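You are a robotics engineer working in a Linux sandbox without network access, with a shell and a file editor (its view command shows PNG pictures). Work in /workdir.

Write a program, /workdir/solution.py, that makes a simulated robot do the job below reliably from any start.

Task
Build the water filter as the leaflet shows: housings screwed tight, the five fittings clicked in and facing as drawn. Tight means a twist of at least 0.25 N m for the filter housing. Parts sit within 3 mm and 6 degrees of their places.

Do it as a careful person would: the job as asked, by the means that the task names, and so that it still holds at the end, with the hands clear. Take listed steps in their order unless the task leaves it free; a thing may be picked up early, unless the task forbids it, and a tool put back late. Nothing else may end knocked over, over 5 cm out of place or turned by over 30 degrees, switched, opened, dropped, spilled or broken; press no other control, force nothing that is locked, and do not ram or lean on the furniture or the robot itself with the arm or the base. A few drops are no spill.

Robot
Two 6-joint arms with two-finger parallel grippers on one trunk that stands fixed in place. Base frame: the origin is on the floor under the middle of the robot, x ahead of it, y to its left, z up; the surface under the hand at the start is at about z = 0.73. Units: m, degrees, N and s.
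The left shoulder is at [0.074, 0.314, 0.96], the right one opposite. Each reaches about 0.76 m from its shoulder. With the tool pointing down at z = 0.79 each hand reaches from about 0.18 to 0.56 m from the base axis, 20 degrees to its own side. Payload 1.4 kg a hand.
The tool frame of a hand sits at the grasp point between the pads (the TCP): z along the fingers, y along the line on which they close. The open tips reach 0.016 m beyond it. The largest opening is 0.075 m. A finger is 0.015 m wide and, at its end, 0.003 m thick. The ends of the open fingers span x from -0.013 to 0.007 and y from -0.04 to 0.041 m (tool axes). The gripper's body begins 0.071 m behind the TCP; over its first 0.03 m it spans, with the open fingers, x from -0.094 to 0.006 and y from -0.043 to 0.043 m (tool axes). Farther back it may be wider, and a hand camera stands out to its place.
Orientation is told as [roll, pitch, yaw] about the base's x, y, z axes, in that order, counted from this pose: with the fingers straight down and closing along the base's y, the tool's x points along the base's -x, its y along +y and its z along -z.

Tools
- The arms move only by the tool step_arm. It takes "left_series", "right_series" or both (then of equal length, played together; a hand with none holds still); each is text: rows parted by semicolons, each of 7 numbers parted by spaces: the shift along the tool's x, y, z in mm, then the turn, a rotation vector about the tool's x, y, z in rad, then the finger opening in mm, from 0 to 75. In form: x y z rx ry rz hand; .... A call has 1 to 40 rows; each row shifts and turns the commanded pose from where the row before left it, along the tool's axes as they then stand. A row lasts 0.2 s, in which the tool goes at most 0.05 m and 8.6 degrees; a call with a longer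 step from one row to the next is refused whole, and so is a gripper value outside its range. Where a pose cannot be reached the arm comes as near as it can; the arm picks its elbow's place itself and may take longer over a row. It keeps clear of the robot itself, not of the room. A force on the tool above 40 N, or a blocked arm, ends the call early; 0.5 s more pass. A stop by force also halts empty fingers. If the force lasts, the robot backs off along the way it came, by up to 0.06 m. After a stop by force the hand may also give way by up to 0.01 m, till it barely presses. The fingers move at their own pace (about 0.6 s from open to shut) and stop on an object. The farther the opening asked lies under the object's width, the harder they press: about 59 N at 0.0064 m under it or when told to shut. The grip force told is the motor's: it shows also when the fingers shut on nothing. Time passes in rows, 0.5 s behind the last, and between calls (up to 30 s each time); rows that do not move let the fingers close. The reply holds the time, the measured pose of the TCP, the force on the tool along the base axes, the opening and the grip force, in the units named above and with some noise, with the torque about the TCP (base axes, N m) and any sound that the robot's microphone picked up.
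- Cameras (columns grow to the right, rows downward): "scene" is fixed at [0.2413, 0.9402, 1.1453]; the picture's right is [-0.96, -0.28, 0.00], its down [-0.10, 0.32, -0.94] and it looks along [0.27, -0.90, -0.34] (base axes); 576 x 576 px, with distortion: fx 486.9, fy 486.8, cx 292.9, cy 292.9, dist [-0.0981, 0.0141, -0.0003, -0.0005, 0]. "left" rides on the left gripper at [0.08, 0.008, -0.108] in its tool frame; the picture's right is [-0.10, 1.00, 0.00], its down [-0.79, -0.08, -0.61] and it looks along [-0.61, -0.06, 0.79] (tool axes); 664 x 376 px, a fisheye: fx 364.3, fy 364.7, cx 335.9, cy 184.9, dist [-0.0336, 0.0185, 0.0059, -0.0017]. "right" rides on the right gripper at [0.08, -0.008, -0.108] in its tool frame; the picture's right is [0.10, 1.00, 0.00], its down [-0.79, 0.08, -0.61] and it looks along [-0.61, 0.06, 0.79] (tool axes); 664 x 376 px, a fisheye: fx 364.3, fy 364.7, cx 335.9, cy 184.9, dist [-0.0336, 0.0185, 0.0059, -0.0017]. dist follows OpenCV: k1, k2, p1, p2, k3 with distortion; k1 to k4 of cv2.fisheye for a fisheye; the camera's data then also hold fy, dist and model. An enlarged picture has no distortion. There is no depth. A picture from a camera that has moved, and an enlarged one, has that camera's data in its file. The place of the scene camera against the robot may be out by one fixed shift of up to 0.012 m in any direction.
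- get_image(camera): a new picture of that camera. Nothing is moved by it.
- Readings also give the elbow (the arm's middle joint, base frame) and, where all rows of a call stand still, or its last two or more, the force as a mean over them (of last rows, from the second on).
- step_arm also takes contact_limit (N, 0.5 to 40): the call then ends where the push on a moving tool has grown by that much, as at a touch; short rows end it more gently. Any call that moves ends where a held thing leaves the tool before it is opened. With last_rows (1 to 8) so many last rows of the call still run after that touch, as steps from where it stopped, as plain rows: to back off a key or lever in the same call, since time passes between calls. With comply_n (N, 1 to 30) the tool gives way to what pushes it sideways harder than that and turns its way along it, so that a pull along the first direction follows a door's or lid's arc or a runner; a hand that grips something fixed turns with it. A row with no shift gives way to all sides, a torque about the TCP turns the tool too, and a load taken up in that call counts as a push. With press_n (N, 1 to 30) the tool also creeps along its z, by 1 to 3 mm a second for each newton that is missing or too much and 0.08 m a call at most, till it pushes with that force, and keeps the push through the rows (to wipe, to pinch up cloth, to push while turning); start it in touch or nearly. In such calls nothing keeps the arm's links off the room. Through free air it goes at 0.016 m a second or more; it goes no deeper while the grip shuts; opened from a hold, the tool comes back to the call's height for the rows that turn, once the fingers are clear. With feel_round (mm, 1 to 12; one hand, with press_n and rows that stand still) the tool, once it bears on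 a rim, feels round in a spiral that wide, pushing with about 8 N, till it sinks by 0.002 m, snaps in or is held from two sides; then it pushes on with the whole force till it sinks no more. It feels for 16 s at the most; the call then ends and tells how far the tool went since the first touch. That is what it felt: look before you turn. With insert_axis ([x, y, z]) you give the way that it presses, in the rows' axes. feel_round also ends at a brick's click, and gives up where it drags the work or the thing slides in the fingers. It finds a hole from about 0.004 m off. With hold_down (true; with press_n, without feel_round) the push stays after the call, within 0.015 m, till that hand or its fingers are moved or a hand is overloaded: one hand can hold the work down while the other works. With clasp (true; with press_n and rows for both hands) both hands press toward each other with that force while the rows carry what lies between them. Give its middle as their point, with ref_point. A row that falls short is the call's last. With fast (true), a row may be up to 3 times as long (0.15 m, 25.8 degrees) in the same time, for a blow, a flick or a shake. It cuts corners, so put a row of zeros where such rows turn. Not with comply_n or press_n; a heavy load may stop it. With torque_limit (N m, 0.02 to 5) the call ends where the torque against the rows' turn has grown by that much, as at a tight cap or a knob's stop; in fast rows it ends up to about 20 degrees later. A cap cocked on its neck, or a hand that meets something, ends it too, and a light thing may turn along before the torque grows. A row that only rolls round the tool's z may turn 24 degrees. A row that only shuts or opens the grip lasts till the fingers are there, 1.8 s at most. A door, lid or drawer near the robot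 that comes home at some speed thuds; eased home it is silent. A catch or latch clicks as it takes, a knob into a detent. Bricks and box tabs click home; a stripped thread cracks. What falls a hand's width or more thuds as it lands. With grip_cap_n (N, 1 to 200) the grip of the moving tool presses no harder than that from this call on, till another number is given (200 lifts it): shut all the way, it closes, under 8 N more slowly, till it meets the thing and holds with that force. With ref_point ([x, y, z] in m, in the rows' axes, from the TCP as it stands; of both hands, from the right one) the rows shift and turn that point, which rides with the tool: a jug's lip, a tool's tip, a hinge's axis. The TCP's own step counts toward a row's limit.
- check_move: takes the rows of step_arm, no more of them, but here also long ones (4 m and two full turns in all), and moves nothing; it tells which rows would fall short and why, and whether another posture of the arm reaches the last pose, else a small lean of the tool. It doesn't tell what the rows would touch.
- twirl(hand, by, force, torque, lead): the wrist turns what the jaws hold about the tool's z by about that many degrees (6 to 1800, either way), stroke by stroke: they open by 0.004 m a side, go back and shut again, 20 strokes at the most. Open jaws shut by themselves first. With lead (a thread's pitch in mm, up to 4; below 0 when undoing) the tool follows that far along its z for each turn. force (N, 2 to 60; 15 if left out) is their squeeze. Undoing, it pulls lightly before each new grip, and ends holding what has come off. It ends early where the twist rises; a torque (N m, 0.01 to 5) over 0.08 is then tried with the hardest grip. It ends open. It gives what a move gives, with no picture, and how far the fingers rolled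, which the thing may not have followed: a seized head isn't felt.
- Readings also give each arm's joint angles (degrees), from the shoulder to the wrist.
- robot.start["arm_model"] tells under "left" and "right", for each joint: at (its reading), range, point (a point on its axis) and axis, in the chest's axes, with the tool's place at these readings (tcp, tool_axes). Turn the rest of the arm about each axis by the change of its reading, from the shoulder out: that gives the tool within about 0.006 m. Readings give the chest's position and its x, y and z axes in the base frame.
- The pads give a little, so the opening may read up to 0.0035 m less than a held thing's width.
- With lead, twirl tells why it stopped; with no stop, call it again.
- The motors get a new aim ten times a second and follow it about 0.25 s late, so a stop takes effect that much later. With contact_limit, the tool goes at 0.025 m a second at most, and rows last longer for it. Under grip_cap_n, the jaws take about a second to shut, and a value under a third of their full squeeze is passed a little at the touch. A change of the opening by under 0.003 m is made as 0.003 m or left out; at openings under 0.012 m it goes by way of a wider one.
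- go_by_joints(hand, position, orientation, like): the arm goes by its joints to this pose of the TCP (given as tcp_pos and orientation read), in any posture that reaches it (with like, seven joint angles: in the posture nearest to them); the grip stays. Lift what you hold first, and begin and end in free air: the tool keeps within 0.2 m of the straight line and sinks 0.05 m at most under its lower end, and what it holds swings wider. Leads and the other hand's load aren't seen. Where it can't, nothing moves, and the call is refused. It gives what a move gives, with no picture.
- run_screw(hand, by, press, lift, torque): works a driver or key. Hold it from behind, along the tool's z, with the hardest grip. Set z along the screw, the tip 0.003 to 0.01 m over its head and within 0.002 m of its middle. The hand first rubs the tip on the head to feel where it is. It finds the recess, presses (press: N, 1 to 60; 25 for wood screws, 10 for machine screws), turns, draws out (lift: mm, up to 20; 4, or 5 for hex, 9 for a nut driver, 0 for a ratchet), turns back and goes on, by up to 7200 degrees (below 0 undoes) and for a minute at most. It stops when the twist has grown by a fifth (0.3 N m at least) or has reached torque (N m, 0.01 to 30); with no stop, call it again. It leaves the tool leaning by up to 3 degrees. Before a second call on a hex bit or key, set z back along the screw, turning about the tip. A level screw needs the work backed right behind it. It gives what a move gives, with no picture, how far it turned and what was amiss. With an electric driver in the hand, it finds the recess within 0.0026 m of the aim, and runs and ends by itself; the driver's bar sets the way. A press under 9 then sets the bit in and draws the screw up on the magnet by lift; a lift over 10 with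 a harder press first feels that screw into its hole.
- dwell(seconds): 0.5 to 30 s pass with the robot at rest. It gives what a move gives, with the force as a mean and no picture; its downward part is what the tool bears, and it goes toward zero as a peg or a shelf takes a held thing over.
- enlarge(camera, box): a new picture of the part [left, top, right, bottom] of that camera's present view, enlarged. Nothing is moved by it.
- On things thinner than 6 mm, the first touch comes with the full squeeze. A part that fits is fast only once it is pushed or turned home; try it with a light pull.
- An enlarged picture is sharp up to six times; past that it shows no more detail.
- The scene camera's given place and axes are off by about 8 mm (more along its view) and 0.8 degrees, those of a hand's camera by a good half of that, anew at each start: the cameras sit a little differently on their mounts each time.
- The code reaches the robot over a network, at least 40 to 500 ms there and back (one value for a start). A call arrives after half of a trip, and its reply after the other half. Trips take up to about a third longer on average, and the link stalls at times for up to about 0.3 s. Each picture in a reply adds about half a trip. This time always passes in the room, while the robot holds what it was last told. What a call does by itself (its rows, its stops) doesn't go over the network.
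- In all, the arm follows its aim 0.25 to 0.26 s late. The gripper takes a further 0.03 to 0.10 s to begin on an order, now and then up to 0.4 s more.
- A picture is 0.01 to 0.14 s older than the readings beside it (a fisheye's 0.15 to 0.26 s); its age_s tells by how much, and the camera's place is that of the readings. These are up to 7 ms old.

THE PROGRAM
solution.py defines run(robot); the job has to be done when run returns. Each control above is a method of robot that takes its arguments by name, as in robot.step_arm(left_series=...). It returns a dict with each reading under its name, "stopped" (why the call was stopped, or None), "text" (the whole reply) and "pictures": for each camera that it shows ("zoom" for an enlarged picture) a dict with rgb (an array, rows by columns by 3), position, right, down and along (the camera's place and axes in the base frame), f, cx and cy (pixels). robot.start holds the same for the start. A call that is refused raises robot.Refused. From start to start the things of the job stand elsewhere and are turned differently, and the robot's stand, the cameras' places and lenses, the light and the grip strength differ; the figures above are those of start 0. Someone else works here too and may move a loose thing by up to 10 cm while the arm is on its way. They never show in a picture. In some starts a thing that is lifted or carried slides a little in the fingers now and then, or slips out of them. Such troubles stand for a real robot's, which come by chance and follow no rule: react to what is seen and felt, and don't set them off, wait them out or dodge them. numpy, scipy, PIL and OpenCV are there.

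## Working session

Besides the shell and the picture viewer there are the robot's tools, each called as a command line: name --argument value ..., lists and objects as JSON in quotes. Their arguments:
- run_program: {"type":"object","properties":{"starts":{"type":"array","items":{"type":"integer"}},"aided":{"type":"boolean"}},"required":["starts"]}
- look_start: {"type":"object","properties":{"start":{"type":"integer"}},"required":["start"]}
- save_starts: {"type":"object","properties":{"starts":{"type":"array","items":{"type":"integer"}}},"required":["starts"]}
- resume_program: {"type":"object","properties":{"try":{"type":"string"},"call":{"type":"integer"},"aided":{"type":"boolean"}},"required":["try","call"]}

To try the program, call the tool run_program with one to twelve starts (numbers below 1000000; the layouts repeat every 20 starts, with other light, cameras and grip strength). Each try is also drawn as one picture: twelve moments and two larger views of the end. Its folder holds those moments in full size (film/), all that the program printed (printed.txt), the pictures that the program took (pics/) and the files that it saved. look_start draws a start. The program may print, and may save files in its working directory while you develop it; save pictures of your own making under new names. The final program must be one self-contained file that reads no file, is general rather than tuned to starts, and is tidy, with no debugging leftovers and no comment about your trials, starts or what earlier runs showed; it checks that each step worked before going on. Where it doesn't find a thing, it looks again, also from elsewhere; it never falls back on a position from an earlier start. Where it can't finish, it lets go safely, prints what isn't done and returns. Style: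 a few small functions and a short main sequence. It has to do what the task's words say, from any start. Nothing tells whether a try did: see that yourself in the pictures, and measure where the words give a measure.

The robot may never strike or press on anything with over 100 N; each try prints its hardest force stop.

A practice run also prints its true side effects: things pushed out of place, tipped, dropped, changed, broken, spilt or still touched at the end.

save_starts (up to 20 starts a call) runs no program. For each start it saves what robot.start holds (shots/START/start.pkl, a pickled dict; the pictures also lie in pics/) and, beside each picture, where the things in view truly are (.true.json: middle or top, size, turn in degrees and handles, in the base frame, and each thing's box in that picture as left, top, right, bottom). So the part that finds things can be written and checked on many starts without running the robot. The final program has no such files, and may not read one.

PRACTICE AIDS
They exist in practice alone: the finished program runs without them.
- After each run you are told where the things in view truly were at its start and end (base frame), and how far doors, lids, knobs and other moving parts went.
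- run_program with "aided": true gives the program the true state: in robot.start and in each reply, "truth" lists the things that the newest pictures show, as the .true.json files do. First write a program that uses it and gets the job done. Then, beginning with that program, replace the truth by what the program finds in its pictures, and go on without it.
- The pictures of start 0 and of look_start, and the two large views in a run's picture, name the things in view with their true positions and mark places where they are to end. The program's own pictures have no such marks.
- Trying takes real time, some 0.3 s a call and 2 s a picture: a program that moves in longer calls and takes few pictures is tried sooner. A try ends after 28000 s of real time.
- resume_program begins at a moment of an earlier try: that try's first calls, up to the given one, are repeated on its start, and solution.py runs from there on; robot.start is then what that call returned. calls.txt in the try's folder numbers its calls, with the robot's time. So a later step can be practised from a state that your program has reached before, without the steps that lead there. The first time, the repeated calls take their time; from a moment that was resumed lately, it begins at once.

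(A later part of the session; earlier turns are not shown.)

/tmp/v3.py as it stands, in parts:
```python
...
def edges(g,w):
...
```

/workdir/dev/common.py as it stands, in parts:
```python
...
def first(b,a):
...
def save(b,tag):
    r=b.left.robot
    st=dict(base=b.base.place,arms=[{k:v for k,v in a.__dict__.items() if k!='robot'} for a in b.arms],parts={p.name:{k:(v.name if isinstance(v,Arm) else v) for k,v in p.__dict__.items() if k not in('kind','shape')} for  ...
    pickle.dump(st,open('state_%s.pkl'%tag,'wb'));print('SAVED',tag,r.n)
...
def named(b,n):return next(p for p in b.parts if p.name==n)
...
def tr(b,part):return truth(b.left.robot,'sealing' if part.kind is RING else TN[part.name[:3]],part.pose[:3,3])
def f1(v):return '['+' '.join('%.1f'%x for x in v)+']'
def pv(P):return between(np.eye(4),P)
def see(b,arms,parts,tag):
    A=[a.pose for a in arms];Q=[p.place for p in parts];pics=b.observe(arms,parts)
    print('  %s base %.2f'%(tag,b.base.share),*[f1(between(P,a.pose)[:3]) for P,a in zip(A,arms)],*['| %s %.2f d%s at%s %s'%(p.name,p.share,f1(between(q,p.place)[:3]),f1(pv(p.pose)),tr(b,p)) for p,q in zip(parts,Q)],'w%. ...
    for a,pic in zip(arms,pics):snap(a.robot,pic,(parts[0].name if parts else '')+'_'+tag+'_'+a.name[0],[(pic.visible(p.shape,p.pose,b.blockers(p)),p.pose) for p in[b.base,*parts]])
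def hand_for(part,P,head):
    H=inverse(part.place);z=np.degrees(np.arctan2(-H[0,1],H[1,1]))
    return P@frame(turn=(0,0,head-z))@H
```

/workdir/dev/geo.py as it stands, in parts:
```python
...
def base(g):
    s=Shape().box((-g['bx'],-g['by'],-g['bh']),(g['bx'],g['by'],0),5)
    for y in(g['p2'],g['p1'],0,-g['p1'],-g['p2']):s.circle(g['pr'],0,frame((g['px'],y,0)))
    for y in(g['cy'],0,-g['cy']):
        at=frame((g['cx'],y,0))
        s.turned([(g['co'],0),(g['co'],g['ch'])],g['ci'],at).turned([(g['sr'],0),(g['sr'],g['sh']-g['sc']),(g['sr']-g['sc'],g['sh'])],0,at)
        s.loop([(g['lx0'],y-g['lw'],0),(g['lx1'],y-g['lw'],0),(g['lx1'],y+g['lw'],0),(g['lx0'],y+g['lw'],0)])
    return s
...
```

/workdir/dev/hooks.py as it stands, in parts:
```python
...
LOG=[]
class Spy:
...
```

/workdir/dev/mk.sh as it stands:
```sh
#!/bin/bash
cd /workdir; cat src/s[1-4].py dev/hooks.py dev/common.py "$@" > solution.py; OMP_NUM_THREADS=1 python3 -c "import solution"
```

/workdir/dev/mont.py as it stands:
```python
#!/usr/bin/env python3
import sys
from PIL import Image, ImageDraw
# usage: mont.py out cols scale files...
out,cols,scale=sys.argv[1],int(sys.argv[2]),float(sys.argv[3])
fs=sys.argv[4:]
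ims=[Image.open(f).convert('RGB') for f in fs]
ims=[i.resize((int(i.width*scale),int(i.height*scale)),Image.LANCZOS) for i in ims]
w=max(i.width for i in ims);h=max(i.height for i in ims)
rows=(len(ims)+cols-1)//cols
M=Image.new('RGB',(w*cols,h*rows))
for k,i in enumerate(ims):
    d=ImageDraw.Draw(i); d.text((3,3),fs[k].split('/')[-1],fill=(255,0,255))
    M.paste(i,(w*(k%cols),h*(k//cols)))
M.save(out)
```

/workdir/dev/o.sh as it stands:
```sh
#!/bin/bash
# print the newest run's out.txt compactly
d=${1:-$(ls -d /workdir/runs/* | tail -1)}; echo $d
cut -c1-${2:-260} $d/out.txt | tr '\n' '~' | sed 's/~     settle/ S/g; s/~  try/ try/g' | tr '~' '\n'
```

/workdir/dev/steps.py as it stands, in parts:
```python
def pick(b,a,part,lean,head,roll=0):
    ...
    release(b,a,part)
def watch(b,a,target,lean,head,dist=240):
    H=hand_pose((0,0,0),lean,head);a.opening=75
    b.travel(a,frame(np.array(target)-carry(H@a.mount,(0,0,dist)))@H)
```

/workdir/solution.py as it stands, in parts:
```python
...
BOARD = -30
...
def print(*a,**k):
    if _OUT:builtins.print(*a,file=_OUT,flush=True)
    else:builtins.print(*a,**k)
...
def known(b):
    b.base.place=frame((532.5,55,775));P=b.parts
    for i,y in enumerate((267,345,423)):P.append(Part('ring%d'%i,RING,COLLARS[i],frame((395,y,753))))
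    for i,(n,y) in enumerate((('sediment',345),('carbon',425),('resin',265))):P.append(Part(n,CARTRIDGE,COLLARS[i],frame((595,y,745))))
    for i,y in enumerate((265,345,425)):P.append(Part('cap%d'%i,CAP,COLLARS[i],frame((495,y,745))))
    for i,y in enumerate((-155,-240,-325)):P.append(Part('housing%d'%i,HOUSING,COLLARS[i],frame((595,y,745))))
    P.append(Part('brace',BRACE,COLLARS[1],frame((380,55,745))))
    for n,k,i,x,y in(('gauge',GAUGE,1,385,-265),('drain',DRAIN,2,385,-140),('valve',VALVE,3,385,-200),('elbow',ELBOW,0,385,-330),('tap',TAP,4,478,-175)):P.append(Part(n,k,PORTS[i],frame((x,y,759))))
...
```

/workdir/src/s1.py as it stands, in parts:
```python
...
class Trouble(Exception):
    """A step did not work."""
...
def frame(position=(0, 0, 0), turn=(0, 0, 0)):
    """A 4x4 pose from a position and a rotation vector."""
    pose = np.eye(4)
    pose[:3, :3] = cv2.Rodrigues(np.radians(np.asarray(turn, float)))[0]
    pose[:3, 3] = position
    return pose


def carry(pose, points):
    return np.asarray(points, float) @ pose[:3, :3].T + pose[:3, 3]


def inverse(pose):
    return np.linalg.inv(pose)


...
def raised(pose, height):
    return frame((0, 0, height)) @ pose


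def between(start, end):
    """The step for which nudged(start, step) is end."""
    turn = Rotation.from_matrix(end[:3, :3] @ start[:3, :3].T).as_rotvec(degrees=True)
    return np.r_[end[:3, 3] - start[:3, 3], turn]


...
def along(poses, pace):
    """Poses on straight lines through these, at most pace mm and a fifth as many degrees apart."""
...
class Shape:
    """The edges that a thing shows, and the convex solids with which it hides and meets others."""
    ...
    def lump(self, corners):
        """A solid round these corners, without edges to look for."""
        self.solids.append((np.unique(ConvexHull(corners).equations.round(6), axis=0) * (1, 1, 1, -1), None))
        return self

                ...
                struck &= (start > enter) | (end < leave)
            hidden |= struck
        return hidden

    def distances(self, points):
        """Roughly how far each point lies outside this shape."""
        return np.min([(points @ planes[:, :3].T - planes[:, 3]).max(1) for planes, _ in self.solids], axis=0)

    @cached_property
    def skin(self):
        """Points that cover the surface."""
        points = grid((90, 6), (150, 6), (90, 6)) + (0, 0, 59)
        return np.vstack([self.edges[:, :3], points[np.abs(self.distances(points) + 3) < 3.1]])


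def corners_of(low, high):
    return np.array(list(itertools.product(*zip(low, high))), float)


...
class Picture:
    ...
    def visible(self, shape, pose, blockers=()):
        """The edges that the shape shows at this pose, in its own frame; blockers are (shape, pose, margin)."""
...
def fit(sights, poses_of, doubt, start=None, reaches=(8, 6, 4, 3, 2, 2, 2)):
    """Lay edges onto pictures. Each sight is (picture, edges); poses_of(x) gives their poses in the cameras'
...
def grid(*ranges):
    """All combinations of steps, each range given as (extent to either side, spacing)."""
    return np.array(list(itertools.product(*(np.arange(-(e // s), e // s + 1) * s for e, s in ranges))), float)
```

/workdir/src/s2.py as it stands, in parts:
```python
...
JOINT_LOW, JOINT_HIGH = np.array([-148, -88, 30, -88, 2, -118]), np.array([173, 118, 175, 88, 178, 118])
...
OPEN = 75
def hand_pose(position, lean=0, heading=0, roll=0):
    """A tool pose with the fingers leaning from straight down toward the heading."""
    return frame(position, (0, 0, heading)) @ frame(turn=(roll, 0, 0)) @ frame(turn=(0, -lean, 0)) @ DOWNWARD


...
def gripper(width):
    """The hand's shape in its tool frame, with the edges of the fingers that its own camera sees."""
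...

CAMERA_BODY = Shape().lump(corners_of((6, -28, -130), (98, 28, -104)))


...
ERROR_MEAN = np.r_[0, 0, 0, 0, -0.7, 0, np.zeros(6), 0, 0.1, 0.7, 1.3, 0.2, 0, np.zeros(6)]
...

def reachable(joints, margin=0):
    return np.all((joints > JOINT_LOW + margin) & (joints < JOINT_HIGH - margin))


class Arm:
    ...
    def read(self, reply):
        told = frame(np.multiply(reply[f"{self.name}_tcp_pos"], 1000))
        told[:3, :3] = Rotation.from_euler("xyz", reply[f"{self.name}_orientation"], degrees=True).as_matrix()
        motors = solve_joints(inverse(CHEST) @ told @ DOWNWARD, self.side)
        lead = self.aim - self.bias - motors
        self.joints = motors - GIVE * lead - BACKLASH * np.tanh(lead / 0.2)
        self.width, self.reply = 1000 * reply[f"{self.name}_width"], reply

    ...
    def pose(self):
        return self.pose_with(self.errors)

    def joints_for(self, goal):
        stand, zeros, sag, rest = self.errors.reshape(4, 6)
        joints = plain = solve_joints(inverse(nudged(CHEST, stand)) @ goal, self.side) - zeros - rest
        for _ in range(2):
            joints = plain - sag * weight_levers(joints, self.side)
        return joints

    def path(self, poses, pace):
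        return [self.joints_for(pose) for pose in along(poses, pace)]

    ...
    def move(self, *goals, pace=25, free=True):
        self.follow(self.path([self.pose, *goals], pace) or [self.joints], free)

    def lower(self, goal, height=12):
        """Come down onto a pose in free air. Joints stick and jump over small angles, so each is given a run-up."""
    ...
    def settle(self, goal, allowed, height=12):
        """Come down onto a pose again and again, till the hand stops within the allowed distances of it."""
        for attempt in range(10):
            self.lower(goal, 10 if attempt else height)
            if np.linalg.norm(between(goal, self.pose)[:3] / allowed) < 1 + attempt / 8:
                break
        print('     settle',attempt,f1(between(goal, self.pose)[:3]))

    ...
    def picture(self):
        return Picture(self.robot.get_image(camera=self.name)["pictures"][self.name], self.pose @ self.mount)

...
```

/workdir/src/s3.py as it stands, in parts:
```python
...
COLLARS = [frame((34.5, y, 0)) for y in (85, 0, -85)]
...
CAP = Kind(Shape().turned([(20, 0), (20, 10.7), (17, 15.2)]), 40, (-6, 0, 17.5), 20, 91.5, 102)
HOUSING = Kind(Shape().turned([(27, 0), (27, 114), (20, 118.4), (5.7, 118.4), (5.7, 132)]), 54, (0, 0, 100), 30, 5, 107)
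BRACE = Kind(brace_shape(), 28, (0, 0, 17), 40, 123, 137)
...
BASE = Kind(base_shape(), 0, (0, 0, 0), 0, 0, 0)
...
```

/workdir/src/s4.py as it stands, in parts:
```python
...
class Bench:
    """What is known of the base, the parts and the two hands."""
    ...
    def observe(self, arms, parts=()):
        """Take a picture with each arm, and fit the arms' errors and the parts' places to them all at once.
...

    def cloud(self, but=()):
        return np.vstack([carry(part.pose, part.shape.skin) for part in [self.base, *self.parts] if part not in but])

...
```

View /tmp/m.png

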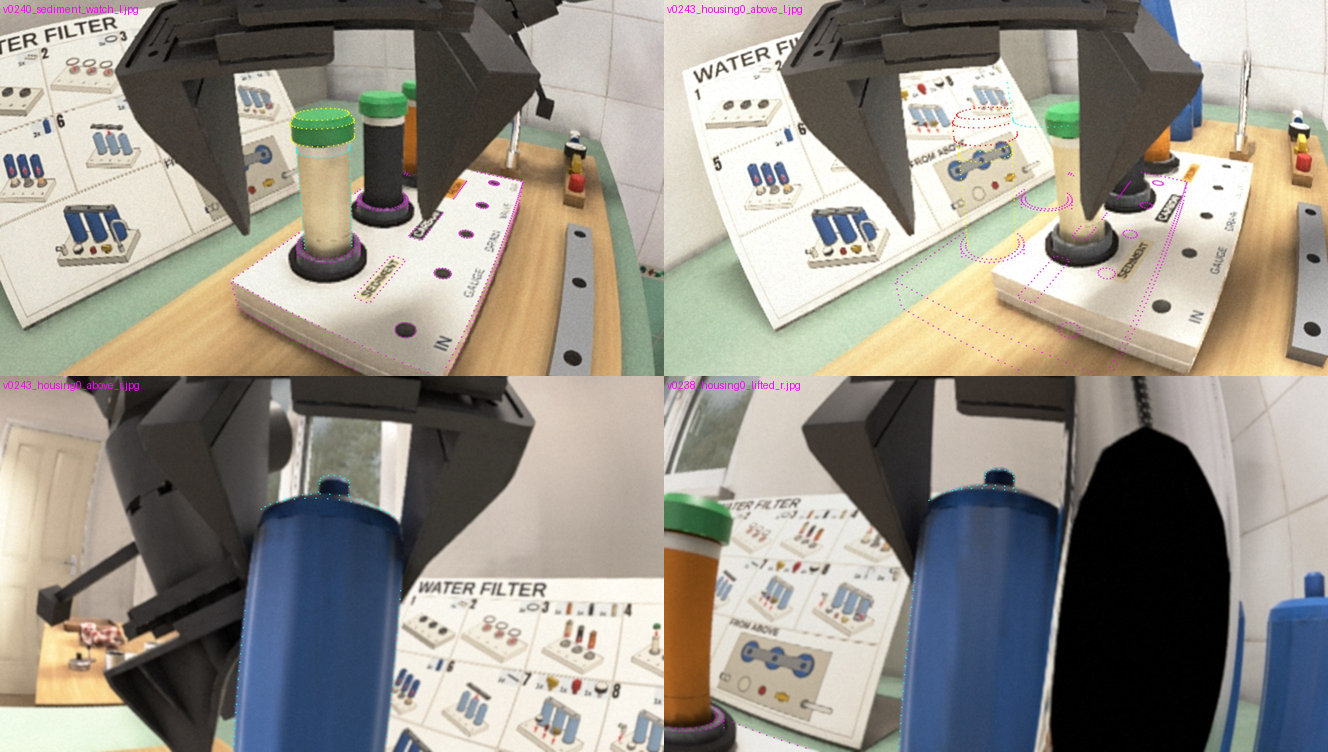

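```bash
cd /workdir && python3 - <<'E'
s=open('src/s1.py').read()
a=s.index('    @cached_property\n    def skin');b=s.index('def corners_of')
s=s[:a]+'''    @cached_property
    def skin(self):
        """Points that cover the surface."""
        points = grid((102, 6), (150, 6), (200, 6))
        points = points[np.abs(self.distances(points) + 3) < 3.1]
        return np.vstack([self.edges[:, :3], points])


'''+s[b:]
open('src/s1.py','w').write(s)
s=open('src/s2.py').read()
s=s.replace('''CAMERA_BODY = Shape().lump(corners_of((6, -28, -130), (98, 28, -104)))
''','''CAMERA_CORNERS = corners_of((68, -24, -134), (102, 24, -100))
CAMERA_BODY = Shape().lump(np.vstack([CAMERA_CORNERS, corners_of((0, -15, -190), (6, 15, -130))]))
HAND_SKIN = np.vstack([gripper(OPEN).skin[::3], CAMERA_BODY.skin[::3]])
''')
s=s.replace('''def reachable(joints, margin=0):
    return np.all((joints > JOINT_LOW + margin) & (joints < JOINT_HIGH - margin))
''','''def leeway(joints):
    """How far the joint nearest to one of its limits is from it."""
    return min(*(joints - JOINT_LOW), *(JOINT_HIGH - joints))
''')
open('src/s2.py','w').write(s)
s=open('src/s4.py').read()
a=s.index('    def cloud(')
s=s[:a]+'''    def other(self, arm):
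        return self.right if arm is self.left else self.left

    def load(self, arm):
        return [part for part in self.parts if part.hand is arm]

    def cloud(self, but=(), hands=()):
        """Points on all that is in the way, with hands at these poses."""
        points = [carry(part.pose, part.shape.skin) for part in [self.base, *self.parts] if part not in but]
        return np.vstack(points + [carry(pose, HAND_SKIN) for pose in hands])

    def room(self, pose, cloud, width, load=()):
        """How near a hand at this pose, and the parts it holds, come to the points of the cloud or the board."""
        points = carry(inverse(pose), cloud)
        points = points[np.all(np.abs(points - (0, 0, -60)) < (140, 140, 180), axis=1)]
        solids = [(gripper(round(width)), np.eye(4)), (CAMERA_BODY, np.eye(4))]
        solids += [(part.shape, part.place) for part in load]
        gaps = [shape.distances(carry(inverse(at), points)).min(initial=99) for shape, at in solids]
        lows = [carry(pose, CAMERA_CORNERS)] + [carry(pose @ part.place, part.shape.edges[:, :3]) for part in load]
        return min(*gaps, np.vstack(lows)[:, 2].min() - self.base.pose[2, 3] - BOARD)

    def comfort(self, arm, poses, cloud, width):
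        """A mark for working at these poses: up to 0 where the joints and the hand have room to spare."""
        joints = [arm.joints_for(pose) for pose in poses]
        spare = min(map(leeway, joints))
        if spare < 2:
            return -np.inf
        room = min(self.room(pose, cloud, width) for pose in poses)
        twist = max(abs(angles[4] - 90) + abs(angles[5]) for angles in joints)
        return -(max(0, 40 - spare) / 8) ** 2 - (max(0, 16 - room) / 3) ** 2 - (twist / 50) ** 2

    def travel(self, arm, goal):
        """Take the hand to a pose over and round whatever is in the way."""
        start, load, width = arm.pose, self.load(arm), max(arm.width, arm.opening)
        cloud = self.cloud(load, [self.other(arm).pose])
        least = min(20, *(self.room(pose, cloud, width, load) - 2 for pose in (start, goal)))
        low = min(start[2, 3], goal[2, 3])
        for rise, back in sorted(itertools.product(range(0, 241, 20), range(0, 201, 40)), key=sum):
            ends = [frame((-back, 0, max(0, low + rise - pose[2, 3]))) @ pose for pose in (start, goal)]
            route = [start, *ends, goal]
            if all(leeway(joints) > 0 for joints in arm.path(route, 40)) and all(
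                    self.room(pose, cloud, width, load) > least for pose in along(route, 12)):
                return arm.move(*route[1:])
        raise Trouble(f"no free way for the {arm.name} hand")
'''
open('src/s4.py','w').write(s)
E
dev/mk.sh dev/steps.py
cat > dev/off.py <<'E'
import sys;sys.path.insert(0,'/workdir')
from solution import *
class Fake:
    start=pickle.load(open('/workdir/shots/0/start.pkl','rb'));n=0
def bench(done=0):
    b=Bench(Fake());known(b)
    for a in b.arms:a.errors=ERROR_MEAN.copy()
    for p in b.parts[:done]:p.place=raised(b.base.pose@p.socket,p.kind.seat)
    return b
E
cat > /tmp/a.py <<'E'
import sys;sys.path.insert(0,'/workdir/dev')
from off import *
t=time.time();H=range(-90,91,10)
def best(b,a,part,poses,hold,w):
    cl=b.cloud([part]);m=[b.comfort(a,[frame(p,(0,0,h))@hold for p in poses],cl,w) for h in H];return '%4d %5.1f'%(H[int(np.argmax(m))],max(m))
for i in(9,10,11):
  b=bench(i);part=b.parts[i];S=(b.base.pose@part.socket)[:3,3];P=part.pose[:3,3]
  for g in(68,95):
    for lean in(30,35,40,45,50,55,60,65):
        hold=hand_pose((0,0,g),lean)
        print(part.name,g,lean,'pick',best(b,b.right,part,[P,P+(0,0,50)],hold,75),*['| put '+best(b,a,part,[S+(0,0,5),S+(0,0,118)],hold,62) for a in b.arms])
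print(time.time()-t)
E
OMP_NUM_THREADS=1 python3 /tmp/a.py
```

```text
housing0 68 30 pick  -10 -13.7 | put  -20  -8.2 | put  -90  -inf
housing0 68 35 pick  -10  -8.7 | put  -20  -3.4 | put  -90  -inf
housing0 68 40 pick  -30  -6.1 | put  -20  -2.8 | put  -90  -inf
housing0 68 45 pick  -20  -4.3 | put  -20  -2.8 | put  -90  -inf
housing0 68 50 pick  -20  -2.7 | put  -20  -2.8 | put  -90  -inf
housing0 68 55 pick  -20  -7.0 | put  -20  -2.8 | put  -90  -inf
housing0 68 60 pick  -20 -30.9 | put  -20  -2.8 | put   20 -19.9
housing0 68 65 pick  -10 -40.8 | put  -20  -2.8 | put   20  -8.5
housing0 95 30 pick  -10  -6.9 | put  -20 -15.8 | put  -90  -inf
housing0 95 35 pick  -10  -2.0 | put  -20  -5.7 | put  -90  -inf
housing0 95 40 pick  -10  -1.0 | put  -20  -2.9 | put  -90  -inf
housing0 95 45 pick  -10  -0.9 | put  -20  -2.8 | put  -90  -inf
housing0 95 50 pick  -10  -0.9 | put  -20  -2.8 | put  -90  -inf
housing0 95 55 pick  -10  -1.0 | put  -20  -2.8 | put  -90  -inf
housing0 95 60 pick  -20  -2.2 | put  -20  -2.8 | put   50 -17.9
housing0 95 65 pick  -20  -4.1 | put  -20  -2.8 | put   60 -10.9
housing1 68 30 pick  -50 -11.5 | put  -90  -inf | put  -90  -inf
housing1 68 35 pick  -50  -7.1 | put    0 -20.1 | put  -90  -inf
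housing1 68 40 pick  -50  -4.8 | put    0  -8.0 | put  -90  -inf
housing1 68 45 pick  -50  -4.0 | put    0  -4.1 | put   20 -25.1
housing1 68 50 pick  -50  -5.3 | put    0  -3.6 | put   20 -10.5
housing1 68 55 pick  -60  -7.9 | put    0  -3.6 | put   20  -5.5
housing1 68 60 pick  -60 -13.7 | put    0  -3.6 | put   10  -3.6
housing1 68 65 pick  -50 -20.0 | put  -10  -3.1 | put   20  -3.3
housing1 95 30 pick   50  -7.2 | put  -90  -inf | put  -90  -inf
housing1 95 35 pick   50  -3.6 | put  -20 -30.0 | put  -90  -inf
housing1 95 40 pick   50  -4.9 | put  -10  -9.6 | put  -90  -inf
housing1 95 45 pick   60  -4.4 | put  -10  -4.0 | put  -90  -inf
housing1 95 50 pick  -50  -4.1 | put  -10  -3.1 | put   40 -10.8
housing1 95 55 pick  -50  -4.3 | put  -10  -3.1 | put   40  -4.4
housing1 95 60 pick  -50  -6.3 | put  -10  -3.1 | put   50  -3.1
housing1 95 65 pick  -60 -10.5 | put  -10  -3.1 | put   20  -3.0
housing2 68 30 pick    0  -0.0 | put  -90  -inf | put  -90  -inf
housing2 68 35 pick    0  -0.0 | put  -90  -inf | put   30 -19.1
housing2 68 40 pick    0  -0.0 | put  -90  -inf | put   30  -6.6
housing2 68 45 pick    0  -0.0 | put  -10 -22.4 | put   30  -3.0
housing2 68 50 pick    0  -0.0 | put  -10 -11.0 | put   30  -2.8
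housing2 68 55 pick    0  -0.0 | put  -10  -6.2 | put   30  -2.8
housing2 68 60 pick    0  -0.0 | put    0  -4.2 | put   30  -2.8
housing2 68 65 pick    0  -0.0 | put  -10  -3.4 | put   30  -2.8
housing2 95 30 pick    0  -0.3 | put  -90  -inf | put  -90  -inf
housing2 95 35 pick    0  -0.0 | put  -90  -inf | put  -90  -inf
housing2 95 40 pick    0  -0.0 | put  -90  -inf | put   30 -12.1
housing2 95 45 pick    0  -0.0 | put  -50 -27.9 | put   30  -4.5
housing2 95 50 pick    0  -0.0 | put  -10 -11.2 | put   30  -2.8
housing2 95 55 pick    0  -0.0 | put  -10  -5.0 | put   30  -2.8
housing2 95 60 pick    0  -0.0 | put  -10  -3.4 | put   30  -2.8
housing2 95 65 pick    0  -0.0 | put  -10  -3.4 | put   30  -2.8
13.66571044921875
```

```bash
cd /workdir && python3 - <<'E'
s=open('dev/steps.py').read()
s=s[:s.index('def watch(')]+'''def watch(b,a,part,P,hands):
    """choose a viewpoint from which part at pose P shows best"""
    cloud=b.cloud([],hands);pic=Picture(b.lens[a.name],None);res=[]
    blk=[(p.shape,p.pose,1) for p in[b.base,*b.parts] if p is not part and not p.hand]+[(gripper(60),hands[-1],2)]
    target=carry(P,(0,0,30))
    for lean,head,dist,yaw in itertools.product((15,30),range(-80,81,20),(230,280,330),(0,)):
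        H=hand_pose((0,0,0),lean,head);H=frame(target-carry(H@a.mount,(0,0,dist)))@H
        if leeway(a.joints_for(H))<15:continue
        room=b.room(H,cloud,75)
        if room<35:continue
        pic.pose=H@a.mount;bl=blk+[(gripper(75),H,2)]
        res.append((len(pic.visible(part.shape,P,bl))*len(pic.visible(BASE.shape,b.base.pose,bl+[(part.shape,P,1)]))**.5/dist**2,lean,head,dist,room,H))
    r=max(res,key=lambda r:r[0]);print('  watch',r[1:5],len(res));a.opening=75;b.travel(a,r[-1])
'''
open('dev/steps.py','w').write(s)
E
cat > dev/e12.py <<'E'
def run(robot):
    robot=Spy(robot)
    try:
        b=Bench(robot);load(b,'023_start7/state_cap2.pkl');l,a=b.arms;HOUSING.grip=(-3,0,95);b.lens={'left':l.picture().data}
        b.travel(l,hand_pose((350,380,950),10,-10))
        first(b,a)
        for g in(hand_pose((420,-40,900),10,20),hand_pose((450,0,880),40,35)):b.travel(a,g);b.observe([a])
        part=named(b,'housing2');part.socket=COLLARS[0];pick(b,a,part,65,10)
        S=b.base.pose@part.socket;under=[named(b,n) for n in('sediment','cap0')]
        at=lambda z:hand_for(part,raised(S,z),50)
        print(a.joints_for(at(125)),a.joints_for(at(0)))
        watch(b,l,part,raised(S,20),[at(125),at(60),at(0)]);see(b,[l],under,'watch')
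        b.travel(a,at(128));see(b,[a,l],[part,*under],'above');save(b,'above')
        assert np.abs(between(at(128),a.pose)).max()<12
        a.settle(at(113),(1.5,1.5,3),16);see(b,[a,l],[part,*under],'hover')
        a.move(at(60),pace=5);see(b,[a,l],[part],'half');print(a.reply['right_ft_force'])
        assert np.abs(between(at(60),a.pose)).max()<8
        a.settle(at(22),(1,1,2),30);see(b,[a,l],[part],'low');save(b,'low')
        a.settle(at(17),(.8,.8,2));a.move(raised(a.pose,-12),pace=2.5,free=False);see(b,[a,l],[part],'down');print(a.reply['right_ft_force']);save(b,'down')
    except Exception:print(traceback.format_exc())
    pickle.dump(LOG,open('log.pkl','wb'))
E
dev/mk.sh dev/steps.py dev/e12.py
```

```text
(no output)
```

resume_program --try "023_start7" --call 219 --aided true

```text
start 7: the program ran to its end; ended at 598 s after 50 calls; force stops 0; side effects: wf housing2 is still touched; picture: runs/025_start7/film.png
truly, at the start (base frame, m): sealing ring middle [0.395, 0.267, 0.755], turned -90.0 degrees; sediment cartridge middle [0.595, 0.345, 0.796], turned -90.0 degrees; centring cap middle [0.495, 0.265, 0.752], turned -90.0 degrees; sealing ring middle [0.395, 0.345, 0.755], turned -90.0 degrees; carbon cartridge middle [0.595, 0.425, 0.796], turned -90.0 degrees; centring cap middle [0.495, 0.345, 0.752], turned -90.0 degrees; sealing ring middle [0.395, 0.423, 0.755], turned -90.0 degrees; resin cartridge middle [0.595, 0.265, 0.796], turned -90.0 degrees; centring cap middle [0.495, 0.425, 0.752], turned -90.0 degrees; top brace middle [0.38, 0.055, 0.751], turned -90.0 degrees; filter housing middle [0.595, -0.155, 0.811], turned -90.0 degrees; filter housing middle [0.595, -0.24, 0.811], turned -90.0 degrees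; filter housing middle [0.595, -0.325, 0.811], turned -90.0 degrees; inlet elbow middle [0.385, -0.32, 0.77], turned -90.0 degrees; pressure gauge middle [0.385, -0.265, 0.766], turned -90.0 degrees; drain stopper middle [0.385, -0.14, 0.763], turned -90.0 degrees
truly, at the end (base frame, m): sealing ring middle [0.568, 0.141, 0.777], turned -111.0 degrees; sealing ring middle [0.567, 0.056, 0.777], turned -119.0 degrees; carbon cartridge middle [0.567, 0.056, 0.826], turned -114.0 degrees; centring cap middle [0.567, 0.056, 0.874], turned -115.0 degrees; sealing ring middle [0.567, -0.03, 0.784], turned -123.0 degrees; resin cartridge middle [0.567, -0.03, 0.826], turned -122.0 degrees; centring cap middle [0.567, -0.03, 0.874], turned -122.0 degrees; top brace middle [0.38, 0.055, 0.751], turned -90.0 degrees; filter housing middle [0.595, -0.155, 0.811], turned -90.0 degrees; filter housing middle [0.595, -0.24, 0.811], turned -90.0 degrees; filter housing middle [0.572, 0.14, 0.856], turned -46.0 degrees; inlet elbow middle [0.385, -0.32, 0.77], turned -90.0 degrees; pressure gauge middle [0.385, -0.265, 0.766], turned -90.0 degrees; drain stopper middle [0.385, -0.14, 0.763], turned -90.0 degrees; valve knob middle [0.385, -0.2, 0.766], turned -90.0 degrees; swan-neck spout middle [0.48, -0.206, 0.825], turned -90.0 degrees
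```

```bash
cd /workdir; dev/o.sh "" 175
```

```text
/workdir/runs/025_start7
mount 0.98 [ 1.76  0.04  1.82  0.3   0.36 -0.14]
first 0.88 S 2 [1.0 1.7 -1.3]
  lifted base 0.00 [-0.0 0.0 -0.0] | housing2 0.84 d[0.7 -0.3 -4.8] at[587.8 -323.3 773.9 -0.3 3.4 -0.2] T589,-324,839/-90.0/1 w53.7
[39.4  47.73 57.5   6.17 81.34 -4.8 ] [ 39.57  56.01  71.62 -16.2   81.49  -4.72]
  watch (30, -80, 280, np.float64(36.41813901855579)) 4
  watch base 0.96 [0.0 0.7 -0.9] | sediment 0.96 d[-0.1 -0.1 0.0] at[567.7 139.7 774.8 0.4 -0.1 -0.0] T567,139,826/-108.0/0 | cap0 0.93 d[0.1 -0.1 -0.3] at[567.3 139.5 867.4 0
  above base 0.90 [-2.1 1.0 0.2] [0.2 0.0 0.2] | housing2 0.89 d[-0.5 -0.6 -0.3] at[557.8 137.6 901.2 -0.5 0.4 40.4] T558,133,966/-46.0/1 | sediment 0.94 d[-0.3 -0.1 -0.5] at[
SAVED above 244 S 9 [0.0 0.2 -0.8]
  hover base 0.90 [-2.5 1.4 0.6] [0.1 0.1 -0.0] | housing2 0.92 d[0.1 0.0 -0.1] at[564.0 141.3 887.8 -0.1 0.4 40.2] T564,137,952/-46.0/2 | sediment 0.99 d[0.0 -0.1 -0.1] at[56
  half base 0.90 [-0.7 -0.9 0.0] [0.1 0.1 0.0] | housing2 0.92 d[-0.2 -0.0 1.3] at[565.7 138.2 829.7 0.5 -0.6 39.9] T566,135,894/-47.0/1 w53.4
[4.5, 4.0, -0.6] S 1 [0.7 0.3 1.4]
  low base 0.91 [-0.6 -0.2 0.8] [0.1 0.1 -0.0] | housing2 0.88 d[0.0 0.2 0.0] at[567.4 140.7 799.1 0.4 -0.3 40.1] T568,137,863/-46.0/1 w53.4
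SAVED low 263 S 3 [0.4 0.2 -1.2]
  down base 0.93 [0.4 -1.7 -0.1] [0.0 0.1 0.0] | housing2 0.85 d[0.2 -0.0 -0.1] at[573.2 142.7 791.0 0.3 -1.8 39.9] T572,140,856/-46.0/2 w53.4
[-3.5, -2.9, 3.3]
SAVED down 270
```

```bash
cd /workdir && python3 dev/mont.py /tmp/m.png 2 0.6 runs/025_start7/v*hover*.jpg runs/025_start7/v*low*.jpg
```

```text
(no output)
```

View /tmp/m.png

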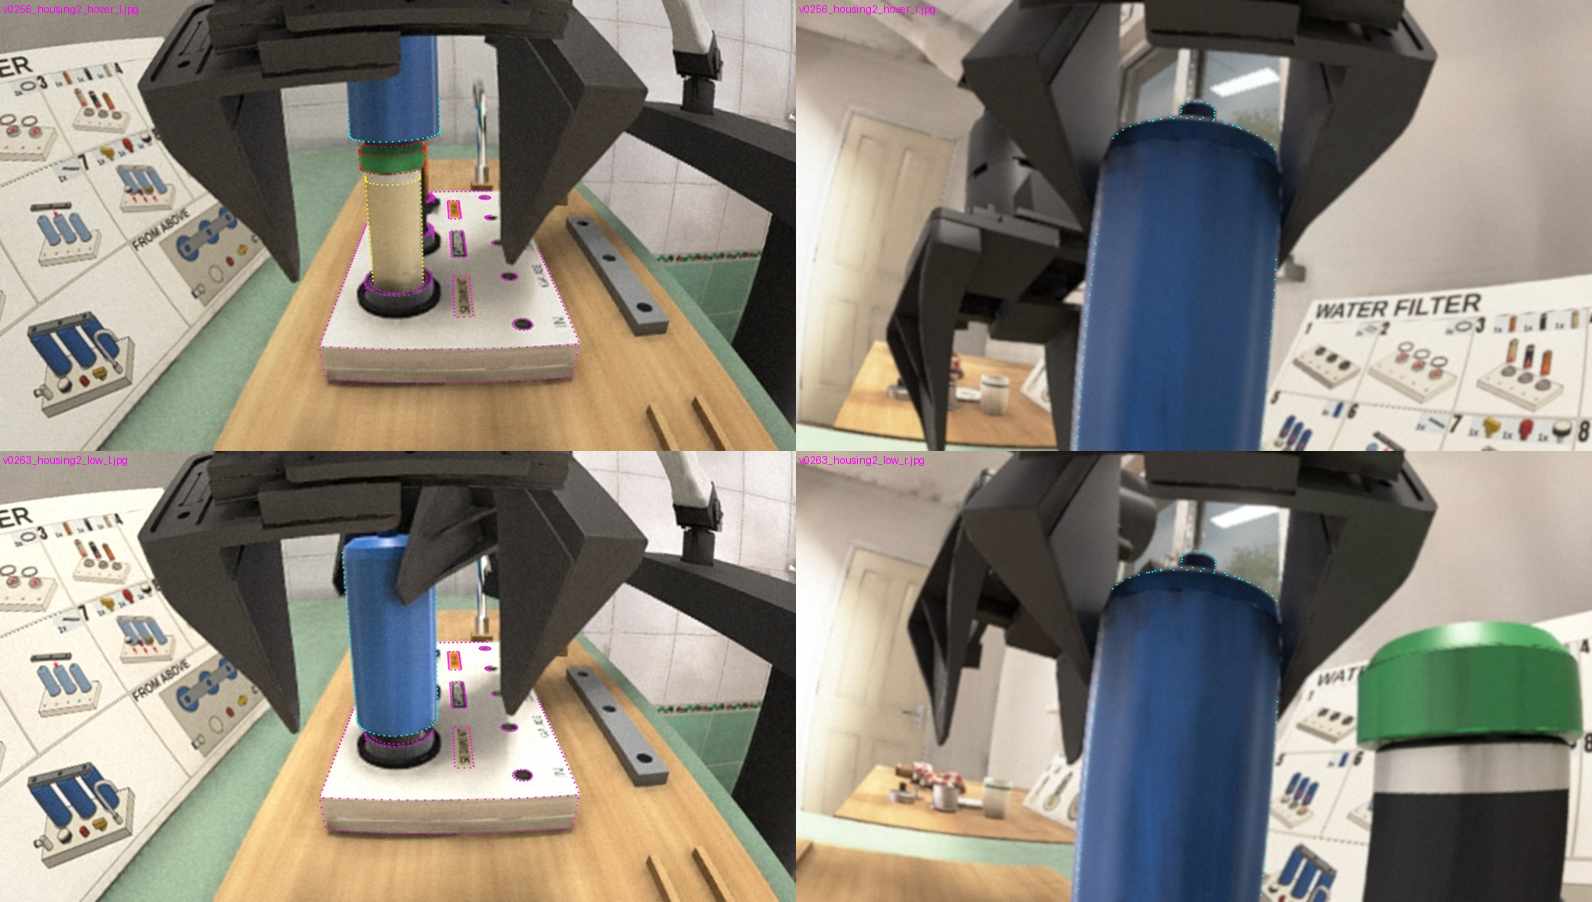

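```bash
cd /workdir && python3 - <<'E'
s=open('src/s3.py').read()
s=s.replace("[(27, 0), (27, 114),","[(27.35, 0), (27.35, 114),").replace("54, (0, 0, 100), 30, 5, 107)","54.5, (-3, 0, 95), 30, 5, 107)")
open('src/s3.py','w').write(s)
E
cat > dev/e12.py <<'E'
def run(robot):
    robot=Spy(robot)
    try:
        b=Bench(robot);load(b,'023_start7/state_cap2.pkl');l,a=b.arms;b.lens={'left':l.picture().data}
        b.travel(l,hand_pose((350,380,950),10,-10))
        first(b,a)
        for g in(hand_pose((420,-40,900),10,20),hand_pose((450,0,880),40,35)):b.travel(a,g);b.observe([a])
        part=named(b,'housing2');part.socket=COLLARS[0];pick(b,a,part,65,10)
        S=b.base.pose@part.socket;nb=[named(b,n) for n in('carbon','cap1')];under=[named(b,n) for n in('sediment','cap0')]
        at=lambda z:hand_for(part,raised(S,z),50)
        watch(b,l,part,raised(S,20),[at(125),at(60),at(0)])
        b.travel(a,at(128));see(b,[a,l],[part,*under,*nb],'above')
        a.settle(at(113),(2,2,3),16);see(b,[a,l],[part,*under,*nb],'hover')
        a.move(at(60),pace=5);see(b,[a,l],[part,*nb],'half')
        a.lower(at(22),30)
        for t in range(8):
            see(b,[a,l],[part,*nb],'low');a.settle(at(17),(.8,.8,2));a.move(raised(a.pose,-10),pace=2.5,free=False);print('  try',f1(pv(inverse(S)@part.pose)),tr(b,part),a.reply['right_ft_force'])
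            if part.pose[2,3]<S[2,3]+11.5:break
            a.move(at(22),pace=4)
        see(b,[a,l],[part,*nb],'down');save(b,'down')
    except Exception:print(traceback.format_exc())
    pickle.dump(LOG,open('log.pkl','wb'))
E
dev/mk.sh dev/steps.py dev/e12.py
```

```text
(no output)
```

resume_program --try "023_start7" --call 219 --aided true

```text
start 7: the program ran to its end; ended at 646 s after 61 calls; force stops 0; side effects: wf housing2 is still touched; picture: runs/026_start7/film.png
truly, at the start (base frame, m): sealing ring middle [0.395, 0.267, 0.755], turned -90.0 degrees; sediment cartridge middle [0.595, 0.345, 0.796], turned -90.0 degrees; centring cap middle [0.495, 0.265, 0.752], turned -90.0 degrees; sealing ring middle [0.395, 0.345, 0.755], turned -90.0 degrees; carbon cartridge middle [0.595, 0.425, 0.796], turned -90.0 degrees; centring cap middle [0.495, 0.345, 0.752], turned -90.0 degrees; sealing ring middle [0.395, 0.423, 0.755], turned -90.0 degrees; resin cartridge middle [0.595, 0.265, 0.796], turned -90.0 degrees; centring cap middle [0.495, 0.425, 0.752], turned -90.0 degrees; top brace middle [0.38, 0.055, 0.751], turned -90.0 degrees; filter housing middle [0.595, -0.155, 0.811], turned -90.0 degrees; filter housing middle [0.595, -0.24, 0.811], turned -90.0 degrees; filter housing middle [0.595, -0.325, 0.811], turned -90.0 degrees; inlet elbow middle [0.385, -0.32, 0.77], turned -90.0 degrees; pressure gauge middle [0.385, -0.265, 0.766], turned -90.0 degrees; drain stopper middle [0.385, -0.14, 0.763], turned -90.0 degrees
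truly, at the end (base frame, m): sealing ring middle [0.568, 0.141, 0.777], turned -111.0 degrees; sediment cartridge middle [0.568, 0.14, 0.826], turned -104.0 degrees; centring cap middle [0.568, 0.141, 0.874], turned -91.0 degrees; sealing ring middle [0.567, 0.056, 0.777], turned -119.0 degrees; carbon cartridge middle [0.567, 0.055, 0.826], turned -114.0 degrees; centring cap middle [0.567, 0.055, 0.874], turned -125.0 degrees; sealing ring middle [0.567, -0.029, 0.777], turned -123.0 degrees; resin cartridge middle [0.567, -0.03, 0.826], turned -124.0 degrees; centring cap middle [0.567, -0.03, 0.874], turned 44.0 degrees; top brace middle [0.38, 0.055, 0.751], turned -90.0 degrees; filter housing middle [0.595, -0.156, 0.811], turned -90.0 degrees; filter housing middle [0.596, -0.239, 0.811], turned -86.0 degrees; filter housing middle [0.552, 0.114, 0.907], turned -43.0 degrees; inlet elbow middle [0.385, -0.32, 0.77], turned -90.0 degrees; pressure gauge middle [0.385, -0.265, 0.766], turned -90.0 degrees; drain stopper middle [0.385, -0.14, 0.763], turned -90.0 degrees
```

```bash
cd /workdir; dev/o.sh "" 135
```

```text
/workdir/runs/026_start7
mount 0.98 [ 1.8   0.03  1.67  0.29  0.37 -0.14]
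first 0.88 S 2 [1.3 -0.3 -1.4]
  lifted base 0.00 [0.0 -0.0 0.0] | housing2 0.48 d[-2.2 0.2 -3.0] at[588.6 -324.1 777.3 0.0 1.1 -0.1] T588,-325,819/-87.0/1 w52.4
  watch (30, -80, 280, np.float64(35.48741504426329)) 4
  above base 0.94 [1.1 -0.7 0.8] [0.3 -0.0 -0.1] | housing2 0.37 d[5.1 -4.5 -5.3] at[561.5 128.1 900.0 -3.7 0.2 39.9] T548,120,950/-47. S 7 [-0.5 0.5 -0.1]
  hover base 0.92 [0.6 -0.6 -1.2] [0.0 0.1 0.1] | housing2 0.39 d[-1.4 -1.2 0.4] at[568.3 139.9 887.8 -0.8 -0.4 39.9] T555,128,937/-47.
  half base 0.93 [0.6 -0.8 -0.4] [0.1 0.0 -0.0] | housing2 0.28 d[3.6 -2.1 -5.2] at[567.2 139.4 848.1 -0.7 -0.6 40.2] T549,123,906/-47.
  low base 0.92 [-0.6 -0.0 -2.1] [0.0 0.0 0.0] | housing2 0.15 d[3.1 0.0 -2.9] at[577.6 155.2 823.1 1.0 -2.7 41.1] T547,120,907/-41.0/7 S 9 [8.7 8.8 30.8] try [28.0 20.2 52.5 3.1 -9.4 39.8] T554,120,908/-42.0/77 [-1.5, -1.5, 8.4]
  low base 0.87 [-1.0 0.4 -1.0] [0.0 0.1 -0.0] | housing2 0.25 d[0.5 1.4 -5.0] at[576.7 147.4 821.7 0.6 -1.3 40.0] T547,114,907/-42.0/8
  # 281 step_arm stopped in row 13 (right hand): the arm was blocked; the commanded pose is now the measured one {'stops so far': 1, 's
Traceback (most recent call last):
  File "solution.py", line 895, in run
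    see(b,[a,l],[part,*nb],'low');a.settle(at(17),(.8,.8,2));a.move(raised(a.pose,-10),pace=2.5,free=False);print('  try',f1(pv(inverse
                                  







^^^^^^^^^^^^^^^^^^
  File "solution.py", line 503, in settle
    self.lower(goal, 10 if attempt else height)
    









^^^^^^^^^^^^^^^^^^^^^^^^^^^^^^^^^
  File "solution.py", line 498, in lower
    self.follow(path)
    










^^^^^^
  File "solution.py", line 480, in follow
    self.drive(aims + [aims[-1]] * 2 + [last + self.bias] * free, rest=0)
    









^^^^^^^^^^^^^^^^^^^^^^^^^^^^^^^^^^^^^^^^^^^^^^^^^^^^^^^^^^^
  File "solution.py", line 467, in drive
    raise Trouble(f"the {self.name} arm was stopped: {reply['stopped']}")
<run_path>.Trouble: the right arm was stopped: stopped in row 13 (right hand): the arm was blocked; the commanded pose is now the measu
```

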